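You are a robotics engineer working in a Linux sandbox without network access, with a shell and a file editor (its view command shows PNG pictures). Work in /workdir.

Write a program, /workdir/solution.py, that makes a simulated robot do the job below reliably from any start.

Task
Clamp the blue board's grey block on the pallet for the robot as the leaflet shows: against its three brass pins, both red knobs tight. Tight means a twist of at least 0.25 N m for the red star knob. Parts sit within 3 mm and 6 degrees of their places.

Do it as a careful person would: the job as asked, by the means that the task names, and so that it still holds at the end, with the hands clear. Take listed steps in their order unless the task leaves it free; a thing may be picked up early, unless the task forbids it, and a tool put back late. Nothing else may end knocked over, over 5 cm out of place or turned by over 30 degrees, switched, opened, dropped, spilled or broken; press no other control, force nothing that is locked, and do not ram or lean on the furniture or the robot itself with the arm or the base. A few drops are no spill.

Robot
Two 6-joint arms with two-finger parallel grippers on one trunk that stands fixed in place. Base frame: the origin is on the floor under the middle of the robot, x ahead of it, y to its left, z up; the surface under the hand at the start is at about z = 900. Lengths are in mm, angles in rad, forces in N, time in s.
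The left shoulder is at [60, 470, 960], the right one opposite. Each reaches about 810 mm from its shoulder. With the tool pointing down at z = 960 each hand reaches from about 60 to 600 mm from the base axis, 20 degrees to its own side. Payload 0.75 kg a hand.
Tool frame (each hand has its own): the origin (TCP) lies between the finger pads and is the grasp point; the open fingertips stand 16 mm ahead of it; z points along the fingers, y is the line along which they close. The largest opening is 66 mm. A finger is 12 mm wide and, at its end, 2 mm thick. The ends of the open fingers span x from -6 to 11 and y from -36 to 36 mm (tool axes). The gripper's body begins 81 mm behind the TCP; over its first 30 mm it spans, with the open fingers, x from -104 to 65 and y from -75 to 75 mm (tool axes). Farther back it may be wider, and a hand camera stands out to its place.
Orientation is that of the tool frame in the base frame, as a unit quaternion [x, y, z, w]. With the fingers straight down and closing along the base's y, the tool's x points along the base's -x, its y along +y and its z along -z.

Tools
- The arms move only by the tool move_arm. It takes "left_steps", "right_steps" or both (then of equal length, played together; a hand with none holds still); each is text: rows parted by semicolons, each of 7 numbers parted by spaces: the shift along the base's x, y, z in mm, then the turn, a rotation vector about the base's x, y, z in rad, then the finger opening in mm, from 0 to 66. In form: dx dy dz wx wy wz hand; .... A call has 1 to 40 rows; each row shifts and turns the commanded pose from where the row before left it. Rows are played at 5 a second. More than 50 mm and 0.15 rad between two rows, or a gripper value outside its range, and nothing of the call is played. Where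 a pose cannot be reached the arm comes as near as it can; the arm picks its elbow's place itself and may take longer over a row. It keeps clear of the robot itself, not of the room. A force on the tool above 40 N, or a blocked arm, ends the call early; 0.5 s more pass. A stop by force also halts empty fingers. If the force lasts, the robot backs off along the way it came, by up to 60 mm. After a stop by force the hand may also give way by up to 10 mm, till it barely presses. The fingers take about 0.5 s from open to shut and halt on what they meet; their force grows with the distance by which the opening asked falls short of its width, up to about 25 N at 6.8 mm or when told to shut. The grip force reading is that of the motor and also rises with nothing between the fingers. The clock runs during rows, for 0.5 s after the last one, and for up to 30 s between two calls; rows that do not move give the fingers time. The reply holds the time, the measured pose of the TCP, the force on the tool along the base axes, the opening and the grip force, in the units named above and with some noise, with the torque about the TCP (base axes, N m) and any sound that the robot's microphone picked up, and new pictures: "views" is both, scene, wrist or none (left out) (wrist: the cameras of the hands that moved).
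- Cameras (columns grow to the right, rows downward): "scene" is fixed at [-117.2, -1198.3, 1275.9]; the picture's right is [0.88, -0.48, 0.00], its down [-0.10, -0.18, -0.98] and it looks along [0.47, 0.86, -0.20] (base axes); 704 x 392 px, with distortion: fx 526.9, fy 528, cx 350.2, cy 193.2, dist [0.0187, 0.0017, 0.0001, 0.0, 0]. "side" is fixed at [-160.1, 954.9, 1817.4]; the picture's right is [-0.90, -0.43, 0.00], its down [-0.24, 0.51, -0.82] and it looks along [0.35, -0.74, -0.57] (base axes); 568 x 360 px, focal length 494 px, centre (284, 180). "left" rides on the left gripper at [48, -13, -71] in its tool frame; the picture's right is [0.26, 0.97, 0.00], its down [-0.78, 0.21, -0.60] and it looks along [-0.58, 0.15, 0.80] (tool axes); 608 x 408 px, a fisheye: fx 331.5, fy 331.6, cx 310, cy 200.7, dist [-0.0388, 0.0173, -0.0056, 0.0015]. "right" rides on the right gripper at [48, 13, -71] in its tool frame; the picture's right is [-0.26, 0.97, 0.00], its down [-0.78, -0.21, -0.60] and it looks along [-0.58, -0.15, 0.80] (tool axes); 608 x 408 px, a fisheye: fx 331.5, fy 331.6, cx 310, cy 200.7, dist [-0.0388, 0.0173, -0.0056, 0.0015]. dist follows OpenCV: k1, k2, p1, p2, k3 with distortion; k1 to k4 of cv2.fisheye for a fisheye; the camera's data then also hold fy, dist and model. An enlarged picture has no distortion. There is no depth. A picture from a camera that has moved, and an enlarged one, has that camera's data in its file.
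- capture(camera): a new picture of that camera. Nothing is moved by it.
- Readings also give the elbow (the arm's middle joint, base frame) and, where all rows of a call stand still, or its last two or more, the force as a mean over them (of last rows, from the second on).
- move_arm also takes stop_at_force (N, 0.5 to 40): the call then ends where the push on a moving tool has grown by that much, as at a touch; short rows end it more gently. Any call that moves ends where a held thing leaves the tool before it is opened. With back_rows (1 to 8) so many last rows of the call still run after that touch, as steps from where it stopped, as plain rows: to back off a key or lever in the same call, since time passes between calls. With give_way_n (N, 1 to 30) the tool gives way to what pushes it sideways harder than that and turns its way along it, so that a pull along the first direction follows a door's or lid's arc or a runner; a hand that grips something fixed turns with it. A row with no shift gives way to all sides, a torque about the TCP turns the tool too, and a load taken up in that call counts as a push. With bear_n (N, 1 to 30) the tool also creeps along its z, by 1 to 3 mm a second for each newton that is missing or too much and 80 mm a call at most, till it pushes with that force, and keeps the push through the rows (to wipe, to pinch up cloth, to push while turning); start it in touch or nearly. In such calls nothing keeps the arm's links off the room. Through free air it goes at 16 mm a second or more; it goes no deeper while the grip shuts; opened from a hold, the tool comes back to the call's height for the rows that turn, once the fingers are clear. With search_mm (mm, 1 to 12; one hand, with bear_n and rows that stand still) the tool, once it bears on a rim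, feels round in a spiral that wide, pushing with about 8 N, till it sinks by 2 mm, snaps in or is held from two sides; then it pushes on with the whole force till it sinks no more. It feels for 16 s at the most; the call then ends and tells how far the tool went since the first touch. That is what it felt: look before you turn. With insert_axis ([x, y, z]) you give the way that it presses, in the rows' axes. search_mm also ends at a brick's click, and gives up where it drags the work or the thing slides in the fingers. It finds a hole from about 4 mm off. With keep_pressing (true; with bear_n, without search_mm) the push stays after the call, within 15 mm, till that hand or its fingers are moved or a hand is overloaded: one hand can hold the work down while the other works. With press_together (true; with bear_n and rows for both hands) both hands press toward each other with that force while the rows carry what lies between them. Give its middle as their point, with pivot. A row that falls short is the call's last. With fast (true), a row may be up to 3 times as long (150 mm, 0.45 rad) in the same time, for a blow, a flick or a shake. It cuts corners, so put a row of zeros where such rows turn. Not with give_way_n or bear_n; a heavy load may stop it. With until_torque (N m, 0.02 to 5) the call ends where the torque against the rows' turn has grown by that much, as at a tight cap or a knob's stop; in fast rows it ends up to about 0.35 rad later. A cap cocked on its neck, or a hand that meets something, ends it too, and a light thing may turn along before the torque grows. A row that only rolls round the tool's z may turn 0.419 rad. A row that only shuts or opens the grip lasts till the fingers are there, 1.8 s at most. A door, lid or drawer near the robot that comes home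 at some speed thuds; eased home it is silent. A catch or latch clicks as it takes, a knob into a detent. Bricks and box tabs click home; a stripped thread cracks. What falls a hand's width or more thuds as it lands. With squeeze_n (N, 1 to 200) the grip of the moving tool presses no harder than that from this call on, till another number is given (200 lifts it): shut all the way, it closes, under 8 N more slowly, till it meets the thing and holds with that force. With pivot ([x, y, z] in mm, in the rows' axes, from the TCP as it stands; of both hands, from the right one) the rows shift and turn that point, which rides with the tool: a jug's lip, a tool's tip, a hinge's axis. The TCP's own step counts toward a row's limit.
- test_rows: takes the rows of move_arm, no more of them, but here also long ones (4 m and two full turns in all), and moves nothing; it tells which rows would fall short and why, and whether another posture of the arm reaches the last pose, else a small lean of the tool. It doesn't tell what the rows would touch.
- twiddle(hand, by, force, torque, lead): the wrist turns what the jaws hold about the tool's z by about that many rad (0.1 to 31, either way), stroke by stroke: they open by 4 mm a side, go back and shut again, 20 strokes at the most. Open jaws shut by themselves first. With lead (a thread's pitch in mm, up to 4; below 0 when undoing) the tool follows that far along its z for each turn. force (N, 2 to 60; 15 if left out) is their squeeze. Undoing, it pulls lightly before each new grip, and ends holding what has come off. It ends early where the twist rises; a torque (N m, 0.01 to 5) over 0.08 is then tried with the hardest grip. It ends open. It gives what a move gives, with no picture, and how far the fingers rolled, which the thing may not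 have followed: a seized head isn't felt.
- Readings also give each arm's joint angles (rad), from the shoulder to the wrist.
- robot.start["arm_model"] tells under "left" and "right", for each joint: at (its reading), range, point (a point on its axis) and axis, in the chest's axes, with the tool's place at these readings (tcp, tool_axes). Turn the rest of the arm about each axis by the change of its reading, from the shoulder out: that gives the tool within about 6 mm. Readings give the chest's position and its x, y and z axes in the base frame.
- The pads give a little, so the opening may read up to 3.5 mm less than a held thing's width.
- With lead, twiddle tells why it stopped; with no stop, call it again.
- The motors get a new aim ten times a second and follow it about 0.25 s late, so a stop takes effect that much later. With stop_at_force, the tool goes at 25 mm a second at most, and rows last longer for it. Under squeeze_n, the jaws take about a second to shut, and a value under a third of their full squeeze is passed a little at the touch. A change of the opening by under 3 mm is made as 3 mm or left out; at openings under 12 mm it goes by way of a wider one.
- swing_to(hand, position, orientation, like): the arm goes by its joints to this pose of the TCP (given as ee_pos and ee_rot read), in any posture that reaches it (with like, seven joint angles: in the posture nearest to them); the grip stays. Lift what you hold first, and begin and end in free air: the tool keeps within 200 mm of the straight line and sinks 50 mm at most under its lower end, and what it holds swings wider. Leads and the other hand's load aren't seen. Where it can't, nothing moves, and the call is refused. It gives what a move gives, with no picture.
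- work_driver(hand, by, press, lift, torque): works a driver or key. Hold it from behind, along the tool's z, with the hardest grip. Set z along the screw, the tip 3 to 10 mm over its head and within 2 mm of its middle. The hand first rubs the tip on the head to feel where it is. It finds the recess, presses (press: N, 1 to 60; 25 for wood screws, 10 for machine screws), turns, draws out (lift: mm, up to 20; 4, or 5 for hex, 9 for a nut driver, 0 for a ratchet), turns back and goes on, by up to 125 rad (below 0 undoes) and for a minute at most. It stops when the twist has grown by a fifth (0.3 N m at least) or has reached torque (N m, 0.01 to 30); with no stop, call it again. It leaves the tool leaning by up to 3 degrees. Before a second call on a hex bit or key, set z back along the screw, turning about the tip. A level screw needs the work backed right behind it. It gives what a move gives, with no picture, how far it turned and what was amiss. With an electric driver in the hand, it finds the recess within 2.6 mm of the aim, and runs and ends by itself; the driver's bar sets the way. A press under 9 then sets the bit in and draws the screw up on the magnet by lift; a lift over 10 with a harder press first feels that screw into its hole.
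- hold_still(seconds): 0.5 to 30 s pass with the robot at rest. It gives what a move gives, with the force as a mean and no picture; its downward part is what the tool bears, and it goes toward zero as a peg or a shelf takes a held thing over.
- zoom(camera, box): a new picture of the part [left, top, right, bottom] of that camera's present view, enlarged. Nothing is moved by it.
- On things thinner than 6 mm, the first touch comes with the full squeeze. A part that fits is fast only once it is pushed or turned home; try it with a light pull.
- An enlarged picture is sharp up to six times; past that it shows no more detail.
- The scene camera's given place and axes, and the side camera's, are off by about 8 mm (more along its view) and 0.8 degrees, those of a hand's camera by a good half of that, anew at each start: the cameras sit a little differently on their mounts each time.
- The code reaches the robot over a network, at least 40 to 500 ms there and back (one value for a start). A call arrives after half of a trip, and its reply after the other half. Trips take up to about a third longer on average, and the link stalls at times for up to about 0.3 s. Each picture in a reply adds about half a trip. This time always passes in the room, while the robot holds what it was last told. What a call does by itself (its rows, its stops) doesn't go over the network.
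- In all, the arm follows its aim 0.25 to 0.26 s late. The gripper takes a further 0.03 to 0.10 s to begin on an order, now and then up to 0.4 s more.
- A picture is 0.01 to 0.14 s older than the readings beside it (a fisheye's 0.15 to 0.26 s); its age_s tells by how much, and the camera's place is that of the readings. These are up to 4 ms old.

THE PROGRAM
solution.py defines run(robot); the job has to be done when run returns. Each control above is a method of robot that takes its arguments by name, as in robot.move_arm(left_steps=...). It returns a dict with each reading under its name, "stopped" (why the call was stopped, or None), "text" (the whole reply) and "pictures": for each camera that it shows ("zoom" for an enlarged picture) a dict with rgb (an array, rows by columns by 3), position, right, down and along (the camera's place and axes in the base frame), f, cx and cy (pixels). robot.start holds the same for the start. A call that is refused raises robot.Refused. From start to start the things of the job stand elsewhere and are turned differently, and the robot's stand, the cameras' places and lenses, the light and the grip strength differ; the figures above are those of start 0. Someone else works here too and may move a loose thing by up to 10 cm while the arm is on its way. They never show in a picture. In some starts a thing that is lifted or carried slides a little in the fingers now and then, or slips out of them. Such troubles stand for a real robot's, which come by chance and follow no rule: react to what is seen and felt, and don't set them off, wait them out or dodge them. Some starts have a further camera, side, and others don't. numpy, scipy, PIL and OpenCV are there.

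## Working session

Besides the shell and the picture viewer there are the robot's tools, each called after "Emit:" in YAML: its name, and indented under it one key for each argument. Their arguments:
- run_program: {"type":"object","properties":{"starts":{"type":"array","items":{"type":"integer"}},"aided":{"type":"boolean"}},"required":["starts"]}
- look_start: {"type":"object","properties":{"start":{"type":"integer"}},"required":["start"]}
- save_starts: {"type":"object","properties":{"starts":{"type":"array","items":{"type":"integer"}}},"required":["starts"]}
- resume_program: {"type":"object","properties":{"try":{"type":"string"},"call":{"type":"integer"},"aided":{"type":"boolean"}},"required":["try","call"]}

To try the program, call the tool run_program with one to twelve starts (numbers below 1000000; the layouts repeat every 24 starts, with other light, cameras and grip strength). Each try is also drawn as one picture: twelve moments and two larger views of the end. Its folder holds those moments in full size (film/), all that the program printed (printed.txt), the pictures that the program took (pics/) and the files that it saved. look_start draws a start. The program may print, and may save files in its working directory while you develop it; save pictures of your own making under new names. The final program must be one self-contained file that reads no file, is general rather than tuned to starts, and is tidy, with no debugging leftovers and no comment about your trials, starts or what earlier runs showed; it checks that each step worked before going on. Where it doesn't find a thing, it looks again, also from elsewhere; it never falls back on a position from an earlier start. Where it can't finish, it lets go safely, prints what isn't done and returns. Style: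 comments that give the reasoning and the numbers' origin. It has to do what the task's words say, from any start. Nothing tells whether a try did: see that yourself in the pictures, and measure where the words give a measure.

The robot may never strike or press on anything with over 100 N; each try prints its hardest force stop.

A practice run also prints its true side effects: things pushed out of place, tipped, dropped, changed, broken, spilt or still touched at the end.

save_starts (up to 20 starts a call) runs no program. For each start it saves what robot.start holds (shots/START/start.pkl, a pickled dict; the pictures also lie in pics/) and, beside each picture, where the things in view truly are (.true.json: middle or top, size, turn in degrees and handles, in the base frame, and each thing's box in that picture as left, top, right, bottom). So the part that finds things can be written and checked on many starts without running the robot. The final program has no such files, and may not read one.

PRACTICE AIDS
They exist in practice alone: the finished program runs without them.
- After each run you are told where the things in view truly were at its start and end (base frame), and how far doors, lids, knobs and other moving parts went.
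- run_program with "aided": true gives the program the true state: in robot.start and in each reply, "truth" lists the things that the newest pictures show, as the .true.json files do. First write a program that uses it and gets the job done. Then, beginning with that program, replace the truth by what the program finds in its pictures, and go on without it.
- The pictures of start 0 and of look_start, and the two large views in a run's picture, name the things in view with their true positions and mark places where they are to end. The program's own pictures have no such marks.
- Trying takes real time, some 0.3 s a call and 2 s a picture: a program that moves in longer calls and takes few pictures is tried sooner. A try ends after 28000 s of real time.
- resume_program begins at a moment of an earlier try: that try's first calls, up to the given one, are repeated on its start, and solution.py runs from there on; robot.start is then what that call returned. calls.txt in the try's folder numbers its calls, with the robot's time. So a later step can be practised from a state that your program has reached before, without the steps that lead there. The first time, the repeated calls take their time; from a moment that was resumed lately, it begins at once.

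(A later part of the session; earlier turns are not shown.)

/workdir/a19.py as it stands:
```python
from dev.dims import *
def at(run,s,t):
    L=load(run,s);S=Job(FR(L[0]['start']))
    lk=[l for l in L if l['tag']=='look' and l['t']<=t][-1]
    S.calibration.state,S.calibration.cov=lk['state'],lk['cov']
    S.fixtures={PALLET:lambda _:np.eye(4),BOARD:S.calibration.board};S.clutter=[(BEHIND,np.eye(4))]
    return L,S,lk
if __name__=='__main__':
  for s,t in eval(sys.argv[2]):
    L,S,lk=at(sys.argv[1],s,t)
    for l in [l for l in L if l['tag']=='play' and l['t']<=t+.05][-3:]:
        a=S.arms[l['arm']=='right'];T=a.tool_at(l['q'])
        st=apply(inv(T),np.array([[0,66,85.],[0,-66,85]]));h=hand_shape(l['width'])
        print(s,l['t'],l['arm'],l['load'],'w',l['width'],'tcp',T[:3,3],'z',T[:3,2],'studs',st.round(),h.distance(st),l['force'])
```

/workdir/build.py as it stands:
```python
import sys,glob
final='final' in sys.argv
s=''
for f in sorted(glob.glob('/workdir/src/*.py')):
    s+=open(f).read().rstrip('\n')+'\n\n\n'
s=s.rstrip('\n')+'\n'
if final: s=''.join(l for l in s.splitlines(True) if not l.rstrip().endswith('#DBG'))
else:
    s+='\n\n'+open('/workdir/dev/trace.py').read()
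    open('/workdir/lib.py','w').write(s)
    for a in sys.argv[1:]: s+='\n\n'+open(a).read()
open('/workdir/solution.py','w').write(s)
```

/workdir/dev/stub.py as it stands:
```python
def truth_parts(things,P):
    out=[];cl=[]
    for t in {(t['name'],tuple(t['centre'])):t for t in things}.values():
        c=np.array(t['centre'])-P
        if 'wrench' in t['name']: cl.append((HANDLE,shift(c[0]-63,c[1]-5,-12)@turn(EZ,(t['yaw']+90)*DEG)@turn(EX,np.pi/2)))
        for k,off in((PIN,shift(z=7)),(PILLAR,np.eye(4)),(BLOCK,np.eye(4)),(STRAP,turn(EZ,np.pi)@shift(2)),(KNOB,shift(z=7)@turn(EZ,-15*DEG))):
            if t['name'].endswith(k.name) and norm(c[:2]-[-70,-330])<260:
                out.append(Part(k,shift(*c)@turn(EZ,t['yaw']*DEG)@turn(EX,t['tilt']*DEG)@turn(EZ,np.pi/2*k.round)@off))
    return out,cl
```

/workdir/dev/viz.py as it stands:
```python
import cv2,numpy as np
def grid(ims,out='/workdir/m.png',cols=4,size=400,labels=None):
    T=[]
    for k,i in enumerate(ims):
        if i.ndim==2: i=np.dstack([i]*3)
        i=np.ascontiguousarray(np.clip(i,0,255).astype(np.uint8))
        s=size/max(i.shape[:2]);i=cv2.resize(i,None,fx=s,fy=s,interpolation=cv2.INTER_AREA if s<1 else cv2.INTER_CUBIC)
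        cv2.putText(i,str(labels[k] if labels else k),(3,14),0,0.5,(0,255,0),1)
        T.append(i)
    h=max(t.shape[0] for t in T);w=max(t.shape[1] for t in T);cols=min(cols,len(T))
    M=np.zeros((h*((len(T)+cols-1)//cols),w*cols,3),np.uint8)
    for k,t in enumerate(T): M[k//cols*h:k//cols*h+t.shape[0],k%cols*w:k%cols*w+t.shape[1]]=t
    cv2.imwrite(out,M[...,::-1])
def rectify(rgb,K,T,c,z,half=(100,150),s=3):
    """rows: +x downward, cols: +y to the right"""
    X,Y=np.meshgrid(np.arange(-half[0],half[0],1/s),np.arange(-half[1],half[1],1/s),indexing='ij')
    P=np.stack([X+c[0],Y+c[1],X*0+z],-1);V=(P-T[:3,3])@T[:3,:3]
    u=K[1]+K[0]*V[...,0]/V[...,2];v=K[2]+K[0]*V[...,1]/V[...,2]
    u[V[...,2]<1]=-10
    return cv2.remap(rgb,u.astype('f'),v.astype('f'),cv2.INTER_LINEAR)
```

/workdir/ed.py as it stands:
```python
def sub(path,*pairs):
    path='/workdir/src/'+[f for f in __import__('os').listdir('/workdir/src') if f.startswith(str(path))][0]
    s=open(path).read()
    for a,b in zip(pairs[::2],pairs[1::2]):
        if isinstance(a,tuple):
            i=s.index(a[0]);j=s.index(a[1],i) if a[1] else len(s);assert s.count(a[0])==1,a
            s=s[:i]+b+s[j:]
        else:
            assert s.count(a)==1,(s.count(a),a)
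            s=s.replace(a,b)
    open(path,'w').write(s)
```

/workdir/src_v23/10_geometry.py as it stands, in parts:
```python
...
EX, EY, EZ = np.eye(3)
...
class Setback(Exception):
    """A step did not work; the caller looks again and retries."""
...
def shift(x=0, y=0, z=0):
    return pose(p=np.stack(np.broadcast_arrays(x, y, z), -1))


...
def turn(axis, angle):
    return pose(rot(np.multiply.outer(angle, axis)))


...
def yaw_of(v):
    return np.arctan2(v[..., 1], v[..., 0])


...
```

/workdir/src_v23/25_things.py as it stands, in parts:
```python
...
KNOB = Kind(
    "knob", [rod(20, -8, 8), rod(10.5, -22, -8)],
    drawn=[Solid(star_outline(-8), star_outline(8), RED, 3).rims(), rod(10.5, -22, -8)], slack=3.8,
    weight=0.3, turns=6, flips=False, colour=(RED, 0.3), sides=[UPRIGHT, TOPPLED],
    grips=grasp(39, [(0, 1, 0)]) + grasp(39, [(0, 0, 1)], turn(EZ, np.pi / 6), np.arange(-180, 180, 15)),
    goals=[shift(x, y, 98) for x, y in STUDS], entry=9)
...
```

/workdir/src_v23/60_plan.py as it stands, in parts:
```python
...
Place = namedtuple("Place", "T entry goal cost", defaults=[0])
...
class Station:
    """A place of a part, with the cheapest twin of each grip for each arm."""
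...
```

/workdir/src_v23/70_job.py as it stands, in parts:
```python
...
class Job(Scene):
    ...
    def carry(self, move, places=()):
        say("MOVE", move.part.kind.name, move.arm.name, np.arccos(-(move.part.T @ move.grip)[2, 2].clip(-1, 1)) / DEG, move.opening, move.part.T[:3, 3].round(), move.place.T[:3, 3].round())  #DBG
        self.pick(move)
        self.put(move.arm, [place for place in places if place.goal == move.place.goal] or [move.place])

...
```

```bash
cd /workdir && cat src/37_search.py dev/trace.py dev/e9.py lg.sh; ls runs | tail -5; ls
```

```text
# ---------------------------------------------------------------- finding loose things

def sight(cameras, points, near, terrain, blind):
    """How well each camera sees each point: 1 from near, less from afar, 0 if it is hidden."""
    local = apply(inv(cameras), points)
    tangents = local[..., :2] / np.maximum(local[..., 2:], 1)
    u, v = np.moveaxis(np.clip(np.round(20 * tangents) + 20, 0, 40).astype(int), -1, 0)
    rays = cameras[:, None, :3, 3] - points
    probes = points[:, None] + unit(rays)[:, :, None] * np.arange(8, 100, 10)[:, None]
    free = (probes[..., 2] > terrain.height(probes)).all(2)
    return free * ~blind[u, v] * np.minimum(1.25 * near / norm(rays, axis=2), 1) ** 4


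@lru_cache(None)
def stances(thing):
    """The ways for a thing to lie, 15 degrees of yaw apart.

    Each has a line of points under it, its turns as it tips along that line, and for
    each turn the height of its underside over those points.
    """
    found, xs = [], np.arange(-55, 56, 5)
    skin = np.vstack([thing.corners] + [solid.samples[:, :3] for solid in thing.solids])
    for base in np.eye(4), turn(EX, np.pi), turn(EY, np.pi / 2), turn(EX, np.pi / 2):
        tipped = turn(EY, np.arange(-42, 43, 7) * DEG) @ base
        points = apply(tipped, skin)[:, None]
        underside = np.where(np.abs(points[..., 0] - xs[:, None]) <= 2.5, points[..., 2], np.inf).min(2)
        for yaw in turn(EZ, np.arange(0, 360, 15) * DEG):
            twins = yaw @ base @ thing.twins
            if all(np.abs(twins - turns[6]).max((1, 2)).min() > 0.01 for _, turns, _ in found):
                found.append((np.outer(xs, yaw[:3, 0]), yaw @ tipped, underside))
    return found


def resting_poses(thing, spots, terrain):
    """For each stance, the poses over those spots in which tipping either way lifts the thing."""
    for below, turns, underside in stances(thing):
        z = (terrain.height(spots[:, None] + below)[:, None] - underside).max(2)
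        spot, tip = np.nonzero((z[:, 1:-1] < z[:, :-2]) & (z[:, 1:-1] < z[:, 2:]))
        yield shift(*spots[spot, :2].T, z[spot, tip + 1]) @ turns[tip + 1]


@lru_cache(None)
def aspects(thing):
    """28 edge samples of a thing (place, tangent) for each 15 degrees of latitude and longitude."""
    table = np.zeros((13, 24, 56, 3), np.float32)
    for down, around in np.ndindex(13, 24):
        samples = thing.edges(apply(turn(EZ, 15 * around * DEG) @ turn(EY, 15 * down * DEG), 280 * EZ))
        table[down, around] = samples[np.arange(28) * len(samples) // 28, :6].reshape(56, 3)
    return table


class EdgeMap:
    """For 12 directions, each pixel's distance from an edge that no known thing explains."""

    def __init__(self, view, known):
        self.view = view
        slopes = np.array([cv2.Sobel(view.image, cv2.CV_32F, *way) for way in ((1, 0), (0, 1))])
        channel = (slopes ** 2).sum(0).argmax(2)[None, ..., None]
        dx, dy = np.take_along_axis(slopes, channel, 3)[..., 0] * np.sqrt(150 / (view.image.mean(2) + 40))
        edges = cv2.Canny(dx.astype(np.int16), dy.astype(np.int16), 16, 30, L2gradient=True)
        for shape, T in known:
            samples = view.edges(shape, T, [thing for thing in known if thing[1] is not T])
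            ends = [view.pixels(apply(T, samples[:, :3] + way * samples[:, 3:6])) for way in (-3, 3)]
            cv2.polylines(edges, list(np.stack(ends, 1).round().astype(np.int32)), False, 0, 3)
        heading = np.arctan2(dx, -dy)
        self.distances = np.array([
            cv2.distanceTransform(255 - edges * (np.cos(2 * (heading - k * np.pi / 12)) > 0.75), cv2.DIST_L2, 3)
            for k in range(12)])
        self.distances[:, [0, -1]] = self.distances[:, :, [0, -1]] = 99

    def score(self, thing, poses, slack):
        """For each pose, the share of the thing's outline that has an edge within slack mm."""
        own = (inv(self.view.T) @ poses).astype(np.float32)
        eyes = unit(inv(own)[:, :3, 3])
        down, around = np.round(np.array([np.arccos(eyes[:, 2]), yaw_of(eyes)]) * 12 / np.pi).astype(int)
        samples = aspects(thing)[down, around % 24] @ own[:, :3, :3].swapaxes(1, 2)
        (x, y, z), (dx, dy, dz) = (samples[:, ::2] + own[:, None, :3, 3]).T, samples[:, 1::2].T
        k = np.round(np.arctan2(dy * z - y * dz, dx * z - x * dz) * (12 / np.pi)).astype(int) % 12
        scale = self.view.f / np.maximum(z, 1)
        u, v = (np.clip(offset * scale + float(centre + 0.5), 0, size - 1).astype(int)
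                for offset, centre, size in zip((x, y), self.view.centre, self.view.size))
        return np.maximum(1 - self.distances[k, v, u] / (1 + slack * scale), 0).mean(0)


def candidates(thing, spots, views, known, seats, count=10):
    """Fits of a thing that rests over one of the spots or in one of the seats, the best first."""
    terrain, maps = Terrain(known), [EdgeMap(view, known) for view in views]
    tint, least = thing.colour

    def nearness(middles):
        weights = np.array([view.open(middles) * np.minimum(250 / norm(middles - view.T[:3, 3], axis=1), 1) ** 2
                            for view in views])
        return weights * (weights > 0.25)

    def tinted(poses):
        shares = np.array([view.share(poses[:, :3, 3], tint) for view in views])
        return poses[(nearness(poses[:, :3, 3]) * (shares - least)).sum(0) > 0]

    def score(poses, slack):
        total, weights = np.zeros(len(poses)), nearness(poses[:, :3, 3])
        for edge_map, weight, shown in zip(maps, weights, weights > 0):
            total[shown] += weight[shown] * edge_map.score(thing, poses[shown], slack)
        # A single view cannot tell near from far, so it counts for less than several.
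        return total / (weights.sum(0) + 0.5)

    batches = [tinted(batch) if tint.any() else batch for batch in resting_poses(thing, spots, terrain)]
    batches.append(np.reshape(seats, (-1, 4, 4)))
    poses, scores = np.vstack(batches), np.concatenate([score(batch, 6) for batch in batches])
    random, fits = np.random.default_rng(0), []
    while len(fits) < 3 * count and scores.max(initial=0) > 0.15:
        T = poses[scores.argmax()]
        off = norm(poses[:, :3, 3] - T[:3, 3], axis=1)
        scores[off < 35] *= 0.93  # so that one busy patch does not take up the whole list
        near = np.flatnonzero(off < 9)
        alike = np.einsum("aij,bij->ab", poses[near, :3, :3], (T @ thing.twins)[:, :3, :3]).max(1) > 2.7
        scores[near[alike]] = 0
        for size in 1, 0.7, 0.5, 0.3:
            twists = size * random.normal(size=(120, 6)) * [2.5, 2.5, 0.7, 0, 0, 0.08]
            if 0.02 < abs(T[2, 2]) < 0.999:
                twists[:, 2:5] = size * random.normal(size=(120, 3)) * [2, 0.07, 0.07]
            tries = np.vstack([[T], nudge(T, twists)])
            marks = score(tries, 4 * size)
            T = tries[marks.argmax()]
        fits.append((marks.max(), T))
    fits = [Fit(thing, T, resting_doubt(thing, T), views, known, (5, 3, 3))
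            for _, T in sorted(fits, key=lambda fit: -fit[0])[:count]]
    return sorted(fits, key=lambda fit: -fit.merit)


def resting_doubt(thing, T):
    """The covariance of a resting thing's pose: what it rests on fixes its height and tilt."""
    flat = np.abs(T[2, :3]).max() > 0.999 and not (thing.round and abs(T[2, 2]) < 0.9)
    tip = 0.01 if flat else 0.04
    cov = spread([1, 1, 1, tip, tip, 0.001 if thing.round else 0.04], T[:3, :3] if thing.round else np.eye(3))
    cov[:3, :3] = np.diag(np.square([1.5, 1.5, 0.5 if flat else 1]))
    return cov
import pickle, time, os
TRACE = {'on': False, 'n': 0, 'now': 0}
def say(*a):
    with np.printoptions(precision=2, suppress=True, linewidth=200):
        t = '%6.1f ' % TRACE['now'] + ' '.join('%.2f' % x if isinstance(x, (float, np.floating)) else str(x) for x in a)
    if TRACE['on']:
        open('log.txt', 'a').write(t + '\n')
    elif TRACE.get('echo'):
        print(t)
def keep(tag, **d):
    if TRACE['on']:
        with open('trace.pkl', 'ab') as f:
            pickle.dump(dict(tag=tag, t=TRACE['now'], **d), f)
main=run
def run(robot):
    TRACE['on']=True;keep('start',start=robot.start)
    class Spy:
        start=robot.start
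        def __getattr__(s,k): return getattr(robot,k)
        def zoom(s,**k):
            r=robot.zoom(**k)
            if r.get('truth'): keep('truth',things=[t for t in r['truth'] if any(n in t['name'] for n in('pin','block','pillar','strap','knob','pallet','board'))])
            return r
    main(Spy())
# lg.sh run start t0 t1 [grep -v pattern]
awk -v a=$3 -v b=$4 '$1>=a && $1<=b' runs/$(printf %03d $1)_*start$2/log.txt | grep -v "${5:-zzzz}" | sed -E 's/([0-9]\.[0-9])[0-9]([] ])/\1\2/g;s/  */ /g;s/\[ /[/g;s/ \]/]/g;s/^ *([0-9]+)\.[0-9]/\1/;s/(sink.*\]) \S+$/\1/;s/sink/s/' | cut -c1-150
023_start27
023_start29
023_start33
023_start4
023_start8
a1.py
a10.py
a11.py
a12.py
a13.py
a14.py
a15.py
a16.py
a17.py
a18.py
a19.py
a2.py
a20.py
a21.py
a22.py
a23.py
a24.py
a25.py
a26.py
a27.py
a28.py
a29.py
a3.py
a30.py
a31.py
a32.py
a33.py
a34.py
a35.py
a36.py
a37.py
a38.py
a39.py
a4.py
a40.py
a41.py
a42.py
a43.py
a44.py
a45.py
a46.py
a47.py
a5.py
a6.py
a7.py
a8.py
a9.py
build.py
bviews.pkl
desc.py
dev
ed.py
lg.sh
lib.py
m.png
m2.png
mont.py
o1.txt
o2.txt
p1.py
pics
pnp.pkl
puts.py
runs
shots
solution.py
src
src_v13
src_v15
src_v16
src_v23
start0
tg.py
tr.py
views.pkl
```

```bash
cd /workdir && grep -n "knob\|SETBACK\|pull\|SCREW" runs/023_start24/log.txt | cut -c1-170 | head -70; cat runs/023_start24/printed.txt | head -20; cat tg.py; python3 tg.py 23 4 8 10 11 24 27 29 33
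```

```text
21:  79.9 search knob 4858 10 0.64@[ -17. -380.   18.] 0.63@[ -17. -380.   18.] 0.63@[ -17. -461.   18.] 0.28@[ -17. -460.   18.]
452: 667.8 plan knob [ -17. -380.   18.] 59 6.5r>[-127.  -79.   -2.] 3.9r>[  0. -66.  98.]
453: 667.8 plan knob [ -17. -461.   18.] 59 6.5r>[ 0. 66. 98.] 3.9r>[  0. -66.  98.]
454: 667.8 MOVE knob right 52.27 51.00 [ -17. -461.   18.] [ 0. 66. 98.]
456: 681.0    refit [85] knob 52 0.65 [-0.61 -0.55  0.11  0.27  0.02  0.06]
463: 689.7    load 86 knob 86 0.56 [ 0.26  0.06 -0.21  0.36 -0.23 -0.2 ]
464: 696.7    load 88 knob 86 0.54 [ 0.07 -0.04 -0.03  0.09  0.06  0.07]
473: 704.1    put knob [ 0.54 -0.05 -0.23 -0.26  0.15  0.1 ]
474: 710.2       pull 0.01 -9.06 [ -9.2 -14.3 -15.5]
475: 717.1    refit [89] knob 49 0.62 [ 0.62 -0.7  -0.69 -0.08  0.06 -0.81]
476: 717.1 SCREW left 45.00 390.00 240.00
477: 727.3    refit [90] knob 81 0.59 [-1.17  2.11 -0.25  0.13  0.13 -0.19]
483: 744.1    refit [91] knob 89 0.59 [-0.05  0.76 -0.32  0.08 -0.17 -0.81]
488: 760.6    refit [92] knob 88 0.52 [ 0.3   0.18 -0.18 -0.03 -0.24 -0.02]
494: 778.1    refit [93] knob 88 0.58 [-0.11  0.18  0.43  0.13  0.13  0.01]
498: 793.3    refit [94] knob 88 0.51 [ 0.08 -0.46  0.27 -0.18 -0.01 -0.77]
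501: 808.1    refit [95] knob 92 0.55 [ 0.02  0.81 -0.34 -0.04 -0.11  0.15]
506: 824.5    refit [96] knob 91 0.56 [-1.18  0.25 -0.06  0.19  0.   -0.86]
510: 840.4    refit [97] knob 88 0.55 [ 0.07  0.01 -0.05 -0.11  0.04 -0.79]
514: 855.5    refit [98] knob 87 0.52 [-0.02  0.54  0.04  0.08  0.08  1.3 ]
521: 873.5    refit [99] knob 86 0.59 [-0.54 -0.09  0.    0.21 -0.1  -0.99]
523: 887.5    refit [100] knob 84 0.52 [ 0.2   0.06  0.   -0.19  0.09  0.26]
527: 903.1    refit [101] knob 87 0.57 [-0.4   0.27  0.05  0.13  0.08  0.41]
533: 920.2    refit [102] knob 91 0.52 [-0.52 -0.2  -0.01 -0.14 -0.12 -1.15]
536: 934.5    refit [103] knob 88 0.58 [-0.01 -0.05 -0.09 -0.11 -0.01 -0.59]
546: 959.3    refit [104, 105] knob 157 0.67 [-0.33  0.13 -0.07 -0.15 -0.04  0.57]
547: 959.3 plan knob [ -17. -380.   18.] 5 3.9r>[  0. -66.  98.]
548: 959.3 MOVE knob right 30.66 51.00 [ -17. -380.   18.] [  0. -66.  98.]
549: 968.9    refit [106] knob 76 0.62 [-3.73 -4.18 -0.04 -0.04  0.04 -0.32]
556: 977.7    load 107 knob 78 0.58 [ 0.31  0.01 -0.17  0.46  0.7   0.01]
558: 982.7    load 109 knob 78 0.63 [-0.01  0.03  0.05 -0.25  0.08 -0.04]
582:1001.6    put knob [ 1.7   0.02  4.53  0.14 -0.52  0.16]
583:1007.5       pull 8.93 -2.25 [-0.6  0.1 -2.4]
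584:1010.2    load 110 knob 79 0.60 [ 0.51 -0.   -0.13  0.76  3.96  0.34]
586:1014.0    load 112 knob 79 0.59 [ 0.09  0.03 -0.05 -0.07  0.08  0.06]
598:1023.5    put knob [-0.25  0.22  3.03  1.03 -1.24 -0.58]
599:1029.5       pull 0.13 -12.70 [  0.8   0.9 -12.1]
600:1035.9    refit [113] knob 70 0.58 [ 0.53 -1.28  3.08 -0.04 -0.93 -0.62]
601:1035.9 plan knob [  1. -67. 110.] 5 4.0r>[  0. -66.  98.]
602:1035.9 MOVE knob right 30.90 51.00 [  1. -67. 110.] [  0. -66.  98.]
603:1038.3    refit [114] knob 76 0.61 [-0.56 -0.29  0.72 -0.1   0.19 -0.03]
611:1047.8 SETBACK the knob does not come up
615:1055.0    refit [115] knob 59 0.58 [ 0.01 -1.27 -0.03  1.08 -1.12 -0.05]
616:1055.0 plan knob [ -1. -68. 111.] 5 4.4r>[  0. -66.  98.]
617:1055.0 MOVE knob right 28.91 51.00 [ -1. -68. 111.] [  0. -66.  98.]
619:1059.0    refit [116] knob 75 0.46 [-0.61  0.91 -2.77 -0.   -0.07  0.1 ]
629:1070.0 SETBACK the knob does not come up
633:1076.3    refit [117] knob 70 0.62 [ 1.06  1.18 -2.32  3.3  -1.51 -0.46]
634:1076.3 SCREW right 52.50 470.00 340.00
635:1079.9    refit [118] knob 55 0.63 [-0.36 -0.19 -0.76  0.26 -0.07 -0.13]
642:1096.8    refit [119] knob 88 0.57 [-0.72  0.61  0.24  0.15  0.15 -0.17]
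645:1110.7    refit [120] knob 90 0.57 [ 0.16  0.1  -0.05  0.1   0.02 -0.57]
649:1125.3    refit [121] knob 90 0.58 [-0.71  0.35 -0.05 -0.05  0.13  0.19]
655:1140.9    refit [122] knob 88 0.51 [ 0.4  -0.33  0.09  0.02 -0.22 -1.26]
662:1157.5    refit [123] knob 93 0.56 [-0.28  0.29 -0.05  0.04  0.18 -0.8 ]
670:1175.9    refit [124] knob 90 0.51 [ 0.2  -0.23 -0.07  0.03 -0.33 -1.83]
672:1188.9    refit [125] knob 86 0.54 [-0.29  0.17  0.    0.09  0.45 -0.55]
679:1205.3    refit [126] knob 90 0.57 [-0.04  0.   -0.01 -0.15 -0.27 -1.39]
686:1223.7    refit [127] knob 90 0.51 [-0.04  0.25 -0.22  0.06  0.05 -1.42]
688:1236.8    refit [128] knob 87 0.48 [ 0.5  -0.17  0.43  0.19  0.02 -0.22]
697:1257.1    refit [129] knob 91 0.55 [-0.38 -0.06 -0.18 -0.24 -0.15 -0.7 ]
700:1272.1    refit [130] knob 88 0.49 [ 0.19  0.4  -0.14  0.1   0.08 -0.06]
705:1288.7    refit [131] knob 90 0.51 [ 0.1   0.22 -0.03  0.07  0.01 -0.68]
708:1302.6    refit [132] knob 92 0.48 [ 0.02 -0.24  0.01  0.03  0.1  -0.35]
714:1319.9    refit [133] knob 90 0.50 [ 0.22  0.04 -0.05 -0.02 -0.24 -1.58]
717:1333.2    refit [134] knob 87 0.41 [-0.55 -0.46  0.28  0.06  0.17  0.37]
724:1350.8    refit [135] knob 89 0.54 [ 0.36  0.03 -0.15 -0.28 -0.   -0.81]
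737:1373.5    refit [136, 137] knob 170 0.70 [-0.13  0.03 -0.07  0.03  0.2   0.48]
741:1396.4    refit [138, 139, 140] knob 243 0.63 [-0.33  0.1  -0.35 -0.28  0.23  0.25]
742:1396.4    refit [138, 139, 140] knob 265 0.64 [-0.29 -0.22 -0.29  0.12  0.46  0.62]
Setback: the knob does not come up.
Setback: the knob does not come up.
The block is clamped.
import sys,re,glob
run=int(sys.argv[1])
for s in sys.argv[2:]:
    print('==',s);cur=None
    for line in open(glob.glob(f'runs/{run:03d}_*start{s}/log.txt')[0]):
        w=line.replace('[',' ').replace(']',' ').split()
        if len(w)<2: continue
        if w[1]=='SCREW': print('\n',w[0],'SCREW',*w[2:],end='')
        if w[1]=='stroke' and (w[11]!='None' or float(w[10])>0.3): print('\n ',w[0],'stroke %.0f z%.1f F(%.0f %.0f %.0f) M%.2f'%tuple(float(w[i]) for i in(2,3,5,6,7,10)),w[11][:4],end=': ')
        if w[1]=='tighten': print('%.0f/%.0f'%(-float(w[2]),100*float(w[9])),end=' ')
        if w[1]=='SETBACK' and 'knob' in line: print('SB',w[3],end='')
    print()
== 4

 870.0 SCREW left 0.00 495.00 175.00
  1068.8 stroke -263 z98.8 F(-4 2 -0) M-0.20 stop: -0/21 1/44 3/46 5/54 8/61 
 1189.3 SCREW left 22.50 410.00 235.00
  1457.2 stroke -19 z97.7 F(-0 1 -2) M-0.25 stop: 0/27 3/26 5/35 7/44 10/42 12/48 14/55 
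== 8
SB knobSB knob
 1008.8 SCREW left 0.00 495.00 175.00
  1202.7 stroke -249 z99.1 F(-3 2 0) M-0.23 stop: -0/12 1/43 3/49 5/54 7/56 
 1403.6 SCREW left 0.00 480.00 160.00
  1596.2 stroke -265 z99.0 F(5 -3 8) M-0.23 stop: -0/14 0/43 2/53 5/59 7/62 
== 10

 686.6 SCREW left 0.00 505.00 185.00
  869.7 stroke -256 z99.0 F(1 -1 -1) M-0.15 stop: 0/21 1/39 3/43 5/52 7/62 
 964.6 SCREW left 30.00 410.00 250.00
  1195.9 stroke -121 z98.5 F(2 1 6) M-0.47 stop: 0/50 2/67 4/77 
== 11

 788.5 SCREW left 15.00 400.00 240.00
  1009.2 stroke -123 z98.6 F(4 -1 7) M-0.28 stop: 0/29 1/55 3/66 5/73 
 1117.8 SCREW right 52.50 465.00 355.00
  1423.8 stroke -12 z97.9 F(-1 3 -0) M-0.44 stop: 1/44 4/56 6/73 8/56 
== 24

 717.1 SCREW left 45.00 390.00 240.00
  943.0 stroke -116 z97.9 F(1 1 4) M-0.40 stop: 1/33 4/53 6/46 8/49 SB knobSB knob
 1076.3 SCREW right 52.50 470.00 340.00
  1358.2 stroke -22 z97.9 F(-1 2 -3) M-0.38 stop: 1/39 4/38 6/54 9/53 
== 27

 1185.0 SCREW left 0.00 485.00 165.00
  1374.9 stroke -268 z99.1 F(-1 1 -0) M-0.21 stop: -0/21 1/41 3/49 5/50 7/57 
 1445.7 SCREW left 37.50 375.00 255.00
  1740.0 stroke -38 z98.3 F(2 -0 0) M-0.29 stop: 1/31 3/25 6/41 8/33 10/48 13/50 15/30 17/53 
== 29

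 1105.0 SCREW left 0.00 485.00 165.00
  1305.6 stroke -268 z99.2 F(-1 2 -1) M-0.20 stop: -0/21 1/43 3/51 5/49 7/59 
 1416.7 SCREW left 37.50 370.00 255.00
  1787.8 stroke -25 z97.2 F(1 2 0) M-0.31 stop: 2/36 4/28 6/34 9/48 11/51 13/56 
== 33

 832.1 SCREW left 52.50 370.00 275.00
  1159.3 stroke -90 z97.8 F(-8 4 2) M0.34 None: 
  1171.8 stroke -2 z97.7 F(-0 3 -3) M-0.41 stop: 1/38 3/50 6/47 8/44 10/62 
 1235.9 SCREW right 52.50 440.00 360.00
  1705.7 stroke -12 z97.3 F(3 2 -1) M-0.32 stop: 1/27 4/37 6/31 9/32 11/40 14/48 16/62 
```

```bash
cd /workdir && cat > p2.py <<'EOF'
from ed import sub
sub(70,
'''        if kind is KNOB and place.goal is not None:
            T = shift(*T[:3, 3] + place.entry * EZ) @ turn(EZ, yaw_of((arm.tool @ part.held)[:, 0]))
''',
'''        if kind is KNOB and place.goal is not None:
            part.goal = place.goal  # it has withstood a pull, so it is on its thread
            T = shift(*T[:3, 3] + place.entry * EZ) @ turn(EZ, yaw_of((arm.tool @ part.held)[:, 0]))
''',
'''        The twist grows by 0.025 N m a degree, and leaning fingers slip round the knob at about 0.5.
        Friction adds up to 0.25 to the reading, so that has to average 0.45 over ten degrees.
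''',
'''        The twist grows by 0.025 N m a degree, and friction adds up to 0.25 to its reading, so 0.6 is
        enough. Leaning fingers may slip round the knob before that: then it has to level off over 0.45.
''',
'''            if np.mean(twists[-4:]) > 0.45 or min(twists[-2:]) > 0.6:
''',
'''            if min(twists[-2:]) > 0.6 or np.mean(twists[-4:]) > 0.45 and twists[-1] < twists[-2]:
''',
('''        offers = [plan(self, part, wishes, max(self.failures - 2, 0))''','''        raise Setback(f"no {kind.name} lies so'''),
'''        for margin in 1, 0:
            offers = [plan(self, part, wishes, margin, max(self.failures - 2, 0))
                      for part in own if part.goal is None]
            # Share out the goals as cheaply as may be; easy parts go first and so make room for the others.
            moves = min(([offer[n] for n, offer in enumerate(order)] for order in permutations(offers)),
                        key=lambda moves: sum(min(move.cost, 1000) * 0.9 ** n for n, move in enumerate(moves)))
            for move in moves:
                if np.isfinite(move.cost):
                    return self.carry(move, sum(wishes, []))
''')
sub(60,
'def rate_place(arm, kind, place, grips, widths, terrain, margin=1):','def rate_place(arm, kind, place, grips, widths, terrain, margin):',
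'def __init__(self, arms, kind, place, terrain):','def __init__(self, arms, kind, place, terrain, margin):',
'rate_place(arm, kind, place, grips, widths, terrain) for arm in arms]','rate_place(arm, kind, place, grips, widths, terrain, margin) for arm in arms]',
'def plan(scene, part, wishes, variety=0):','def plan(scene, part, wishes, margin=1, variety=0):',
'''    start = Station(scene.arms, kind, Place(part.T, kind.entry * kind.round, None), terrain)
    ends = [[Station(scene.arms, kind, place, terrain) for place in wish] for wish in wishes]
''',
'''    station = partial(Station, scene.arms, kind, terrain=terrain, margin=margin)
    start = station(Place(part.T, kind.entry * kind.round, None))
    ends = [[*map(station, wish)] for wish in wishes]
''',
'''        costs = np.array([station.costs for station in stations])''','''        costs = np.array([stop.costs for stop in stations])''',
'''np.array([0 if station in ends else np.inf for station in stations])''','''np.array([0 if stop in ends else np.inf for stop in stations])''',
'''stations += [Station(scene.arms, kind, place, terrain) for place in spare if place.cost == cost]''','''stations += [station(place) for place in spare if place.cost == cost]''')
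sub(10,'from functools import cached_property, lru_cache','from functools import cached_property, lru_cache, partial')
EOF
python3 p2.py && python3 build.py dev/e9.py && grep -n "search\|SETBACK\|DOUBT\|MOVE" runs/023_start27/log.txt | cut -c1-190 | head -60; cat a40.py; cat a16.py
```

```text
22:  86.8 search knob 4853 10 0.50@[  -7. -359.   19.] 0.45@[  -8. -439.   18.] 0.22@[  -8. -439.   19.] 0.21@[  -7. -358.   19.]
23:  86.8 search strap 4853 10 0.45@[ -73. -412.   10.] 0.43@[-133. -412.    9.] 0.29@[ -73. -447.   10.] 0.27@[ -73. -411.   10.]
24:  86.8 search block 4853 10 0.57@[ -71. -254.   29.] 0.57@[ -71. -254.   29.] 0.35@[ -70. -249.   30.] 0.33@[ -70. -251.   33.]
25:  86.8 search handle 5423 10 0.68@[  76. -324.  -12.] 0.67@[  76. -325.  -12.] 0.65@[  77. -325.  -13.] 0.49@[  75. -302.  -13.]
26:  86.8 search tin 5423 10 0.54@[ 130. -439.    1.] 0.24@[  6. 129.  45.] 0.19@[ 100. -297.   20.] 0.17@[  51. -316.   38.]
27:  86.8 search pin 12608 10 0.57@[-129. -204.    9.] 0.56@[-184. -258.    3.] 0.50@[-130. -304.    9.] 0.25@[  86. -253.  -16.]
28:  86.8 search pillar 12608 10 0.46@[ -78. -136.  -13.] 0.45@[ -78. -136.  -13.] 0.19@[  93. -460.   69.] 0.18@[ 104. -465.   68.]
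29:  86.8 search pillar 12608 10 0.26@[  69. -250.   -6.] 0.18@[ 104. -465.   68.] 0.17@[ 109. -466.   69.] 0.16@[-222. -114.  -15.]
30:  86.8 search pillar 21122 10 0.20@[ 110. -466.   69.] 0.18@[ 104. -465.   68.] 0.18@[ 93. 232.  19.] 0.16@[-217. -112.  -15.]
34: 138.4 search pillar 21122 13 0.31@[ 108. -560.  -14.] 0.17@[  97. -463.   63.] 0.15@[-217. -112.  -15.] 0.14@[  95. -542.   19.]
38: 182.1 search pillar 21122 17 0.25@[ 104. -560.  -12.] 0.22@[ 104. -569.  -12.] 0.14@[ 109. -464.   70.] 0.13@[-217. -150.  -16.]
43: 214.8 search pillar 24686 3 0.24@[  97. -477.   60.] 0.23@[ 101. -639.   19.] 0.23@[  97. -530.   19.] 0.23@[ 104. -559.  -13.]
48: 243.9 search pillar 24686 7 0.16@[-213.  -73.   19.] 0.13@[ 93. 273.  18.] 0.13@[-214.  -49.   17.] 0.12@[ 84. 255.  19.]
53: 263.8 search pillar 24686 10 0.29@[ 108. -560.  -12.] 0.15@[ 102. -648.   19.] 0.15@[ 115. -431.   37.] 0.14@[-213.  -73.   19.]
58: 300.6 search pillar 24686 14 0.26@[ 107. -560.  -14.] 0.20@[ 107. -569.  -11.] 0.18@[ 113. -613.  -15.] 0.16@[ 117. -445.   39.]
59: 300.6 SETBACK a pillar is nowhere to be seen
64: 335.2 search pillar 24802 3 0.18@[ -57. -213.  106.] 0.16@[-37.  35.  41.] 0.15@[-36.  49.  43.] 0.08@[-46. 102.  16.]
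68: 363.5 search pillar 24802 6 0.24@[  59. -258.    2.] 0.24@[ -45. -126.    9.] 0.16@[ -61. -224.  104.] 0.14@[-37.  35.  41.]
73: 397.6 search pillar 24802 10 0.31@[  68. -252.   -8.] 0.30@[ 114. -615.  -12.] 0.19@[  70. -285.    6.] 0.09@[ 111. -497.   19.]
79: 442.9 search pillar 24802 14 0.51@[  68. -251.  -13.] 0.29@[ 115. -614.  -13.] 0.25@[  77. -251.  -13.] 0.21@[  91. -288.  -13.]
83: 442.9 MOVE pin left 30.22 28.00 [-184. -258.    3.] [25. 22. 12.]
116: 503.3 MOVE pin left 22.53 28.00 [-129. -204.    9.] [ 25. -22.  12.]
159: 558.5 MOVE pin left 52.63 28.00 [-130. -304.    9.] [ 0. 44. 12.]
206: 632.6 MOVE block right 22.20 46.00 [ -71. -254.   29.] [-118.  -91.    8.]
233: 693.7 MOVE block left 7.23 46.00 [-119.  -91.    8.] [ 0.  0. 32.]
263: 742.5 MOVE pillar right 30.13 34.00 [ -78. -136.  -13.] [-130. -205.   28.]
298: 818.0 MOVE pillar left 29.86 34.00 [-130. -204.   28.] [  0. 102.  32.]
334: 882.6 MOVE pillar right 22.36 28.00 [  68. -251.  -13.] [   0. -102.   32.]
363: 935.6 MOVE strap right 1.37 38.00 [ -73. -412.   10.] [-124. -119.  -18.]
390: 983.1 MOVE strap left 0.60 38.00 [-126. -118.  -19.] [ 0. 66. 70.]
424:1037.5 MOVE strap right 53.14 38.00 [-133. -412.    9.] [  0. -66.  70.]
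463:1089.8 MOVE knob right 7.20 51.00 [  -8. -439.   18.] [-119. -123.   -2.]
490:1135.1 MOVE knob left 7.98 51.00 [-119. -123.   -3.] [ 0. 66. 98.]
561:1391.8 MOVE knob right 44.87 51.00 [  -7. -359.   19.] [  0. -66.  98.]
# crops of all views round a world point: run start point t0 t1
from a19 import *
run,s,p,t0,t1=sys.argv[1],int(sys.argv[2]),np.array(eval(sys.argv[3]),float),float(sys.argv[4]),float(sys.argv[5])
L,S,lk=at(run,s,t1);ims=[];labs=[]
for l in L:
    if l['tag']=='view' and t0<=l['t']<=t1:
        v=S.view(feed(S,l));loc=apply(inv(v.T),p);u,w=v.pixels(p[None])[0]
        if loc[2]>0 and 10<u<v.size[0]-10 and 10<w<v.size[1]-10:
            r=int(75*v.f/loc[2]);ims.append(cv2.getRectSubPix(l['pic']['rgb'],(2*r,2*r),(u,w)));labs.append('%d t%.0f d%.0f'%(l['n'],l['t'],norm(loc)))
print(len(ims));grid(ims[:24],cols=8,size=150,labels=labs[:24])
from dev.dims import *
for s in map(int,sys.argv[1:]):
    S,V,tr=surveyed(s,16 if s in(0,1,3,5,9,2,6,7) else 15 if s==11 else 13 if s==4 else 12);t0=time.time();S.survey=lambda:V
    def no(*a,**k): raise Setback('more looks')
    S.look_at=no
    try: S.take_stock()
    except Setback as e: print(e)
    o=[f"{p.kind.name}{min([norm(p.T[:3,3]-t.T[:3,3]) for t in tr if t.kind is p.kind],default=0):.0f}" for p in S.parts];t1=time.time()
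    def pick(m):
        a=m.arm;a.read=a.forward(a.solve(m.part.T@m.grip));a.load=m.part;m.part.held=inv(m.grip);m.part.width=m.width;o.append(f"{m.part.kind.name[:3]}:{a.name[0]}{np.arccos(-a.tool[2,2].clip(-1,1))/DEG:.0f}")
    def put(a,places):
        pl,T,op=landing(a,places,S.terrain());p=a.load;a.read=a.forward(a.solve(T@inv(p.held)));p.T,p.held,a.load=T,None,None;o[-1]+=("L" if pl.cost else "")+f"/{np.arccos(-a.tool[2,2].clip(-1,1))/DEG:.0f}"+(f"M{a.moment(a.posture,p.kind.weight):.1f}" if a.moment(a.posture,p.kind.weight)>11.4 else "")
    def screw(k):
        a,g,h,l=widest_swing(S,k);k.tight=True;o.append(f"[{a.name[0]}{np.arccos(-g[2,2])/DEG:.0f} {(h-l)/DEG:.0f}]")
    S.pick,S.put,S.screw_down,S.inspect=pick,put,screw,int
    try: S.assemble()
    except Setback as e: print(e)
    print(s,*o,round(t1-t0),round(time.time()-t1),flush=True)
```

```bash
cd /workdir && export OMP_NUM_THREADS=1 OPENBLAS_NUM_THREADS=1 && cat a19.py dev/dims.py && python3 a40.py 023 27 "68,-251,-13" 0 445
```

```text
from dev.dims import *
def at(run,s,t):
    L=load(run,s);S=Job(FR(L[0]['start']))
    lk=[l for l in L if l['tag']=='look' and l['t']<=t][-1]
    S.calibration.state,S.calibration.cov=lk['state'],lk['cov']
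    S.fixtures={PALLET:lambda _:np.eye(4),BOARD:S.calibration.board};S.clutter=[(BEHIND,np.eye(4))]
    return L,S,lk
if __name__=='__main__':
  for s,t in eval(sys.argv[2]):
    L,S,lk=at(sys.argv[1],s,t)
    for l in [l for l in L if l['tag']=='play' and l['t']<=t+.05][-3:]:
        a=S.arms[l['arm']=='right'];T=a.tool_at(l['q'])
        st=apply(inv(T),np.array([[0,66,85.],[0,-66,85]]));h=hand_shape(l['width'])
        print(s,l['t'],l['arm'],l['load'],'w',l['width'],'tcp',T[:3,3],'z',T[:3,2],'studs',st.round(),h.distance(st),l['force'])
import sys;sys.path[:0]=['/workdir','/workdir/dev']
from lib import *
from viz import grid
np.set_printoptions(linewidth=220,suppress=True,precision=2)
def campose(c):
    u,_,vt=np.linalg.svd(np.array([c['right'],c['down'],c['along']]).T)
    return pose(u@vt,c['position'])
def draw(v,items,others=(),im=None,crop=False):
    im=v.rgb.copy() if im is None else im;U=[]
    for shape,T in items:
        E=v.edges(shape,T,others)
        if not len(E): continue
        u,n,J=v.project(E,T);o,w=v.match(u,n,E[:,9:],np.full(len(E),3));U.append(u)
        for p,g in zip(u,(w>.3)&(np.abs(o)<1.2)):
            cv2.circle(im,tuple(np.round(p*4).astype(int).tolist()),4,(0,255,0) if g else (255,0,255),-1,shift=2)
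    if crop and U:
        u=np.vstack(U);c=(u.min(0)+u.max(0))/2;h=int(np.ptp(u,axis=0).max()/2+25)
        im=cv2.getRectSubPix(im,(2*h,2*h),tuple(np.round(c)+.5))
    return im
def refine(make,D,cases,reps=4,sig=2,reach=(6,4,3,3,3,3,3,3)):
    """cases: list of dict(T, prior, views, arg)"""
    keys=list(D);D=dict(D)
    for rep in range(reps):
        A=np.eye(len(keys))/sig**2;b=np.zeros(len(keys));cache={};sup=[]
        for c in cases:
            rows=[]
            for v,arg in zip(c['views'],c.get('args') or [None]*len(c['views'])):
                if arg not in cache: cache[arg]=[make(type('o',(),d),arg) for d in [D]+[{**D,k:D[k]+1e-4} for k in keys]]
                S=cache[arg];T=c['T'];Es=[v.edges(s,T,c.get('others',())) for s in S]
                if len(set(map(len,Es)))>1 or not len(Es[0]): continue
                u,n,J=v.project(Es[0],T);o,w=v.match(u,n,Es[0][:,9:],np.full(len(u),reach[rep]))
                Jd=np.array([((v.pixels(apply(T,e[:,:3]))-u)*n).sum(1)/1e-4 for e in Es[1:]]).T
                rows.append((J,Jd,o,w))
            c['lin']=None
            if not rows: continue
            J,Jd,o,w=(np.concatenate(x) for x in zip(*rows));sup.append(np.mean(w*(np.abs(o)<1.2)));w=w/(1+(o/(.4*reach[rep]))**2)**2
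            W=np.linalg.inv(c['prior']);c.setdefault('T0',c['T'])
            Hc=np.linalg.inv(J.T@(J*w[:,None])+W);B=J.T@(Jd*w[:,None]);gc=J.T@(w*o)-W@gap(c['T0'],c['T'])
            A+=Jd.T@(Jd*w[:,None])-B.T@Hc@B;b+=Jd.T@(w*o)-B.T@Hc@gc;c['lin']=Hc,B,gc
        dx=np.linalg.solve(A,b);D={k:D[k]+dx[i] for i,k in enumerate(keys)}
        for c in cases:
            if c['lin']: Hc,B,gc=c['lin'];c['T']=nudge(c['T'],Hc@(gc-B@dx))
    print(round(np.mean(sup),2),{k:round(float(x),2) for k,x in D.items()})
    return D
import glob,json,os
def load(run,s):
    L=[]
    with open(glob.glob(f'/workdir/runs/{int(run):03d}_*start{s}/trace.pkl')[0],'rb') as f:
        while True:
            try: L.append(pickle.load(f))
            except Exception: return L
class FR:
    def __init__(s,st): s.start=st
def feed(S,l):
    a=S.arms[l['arm']=='right'];a.read=a.forward(l['q']);a.width=l['width'];a.picture=lambda *w:l['pic'];return a
exec(open('/workdir/dev/stub.py').read())
PP={0:(460,20),1:(460,120),2:(510,170),3:(460,120),4:(460,220),5:(460,120),6:(460,320),7:(510,270),8:(460,220),9:(560,20),10:(510,270),11:(460,70)}
def surveyed(s,run=None):
    L=load(run or (9 if s in(0,4) else 12),s);S=Job(FR(L[0]['start']))
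    S.fixtures={PALLET:lambda _:np.eye(4),BOARD:S.calibration.board};S.clutter=[(BEHIND,np.eye(4))]
    sv=[l for l in L if l['tag']=='survey']
    if sv: ns=sv[0]['n'];sv=sv[0]
    elif run and run>12:
        t=float([l for l in open(glob.glob(f'/workdir/runs/{run:03d}_*start{s}/log.txt')[0]) if 'SURVEY' in l][0].split()[0])
        lk=[l for l in L if l['tag']=='look' and l['t']<=t+.05];ns=[l['n'] for l in lk[-10:]];sv=[l for l in L if l['tag']=='look' and l['t']>t+.05][0]
    else:
        n=[l for l in L if l['tag']=='fit'][0]['n'];ns=range(n-9,n+1);sv=[l for l in L if l['tag']=='look' and l['n']==n+1][0]
    S.calibration.state,S.calibration.cov=sv['state'],sv['cov'];V=[]
    for l in L:
        if l['tag']=='view' and l['n'] in ns: V.append(S.view(feed(S,l)));V[-1].number=l['n']
    tr=[]
    if s%24<12:
        th=[t for f in glob.glob(f'/workdir/shots/{s%24}/pics/*.true.json') for t in json.load(open(f))['things']]
        tr=truth_parts(th,np.r_[PP[s%24],924])[0]
    return S,V,tr
27
```

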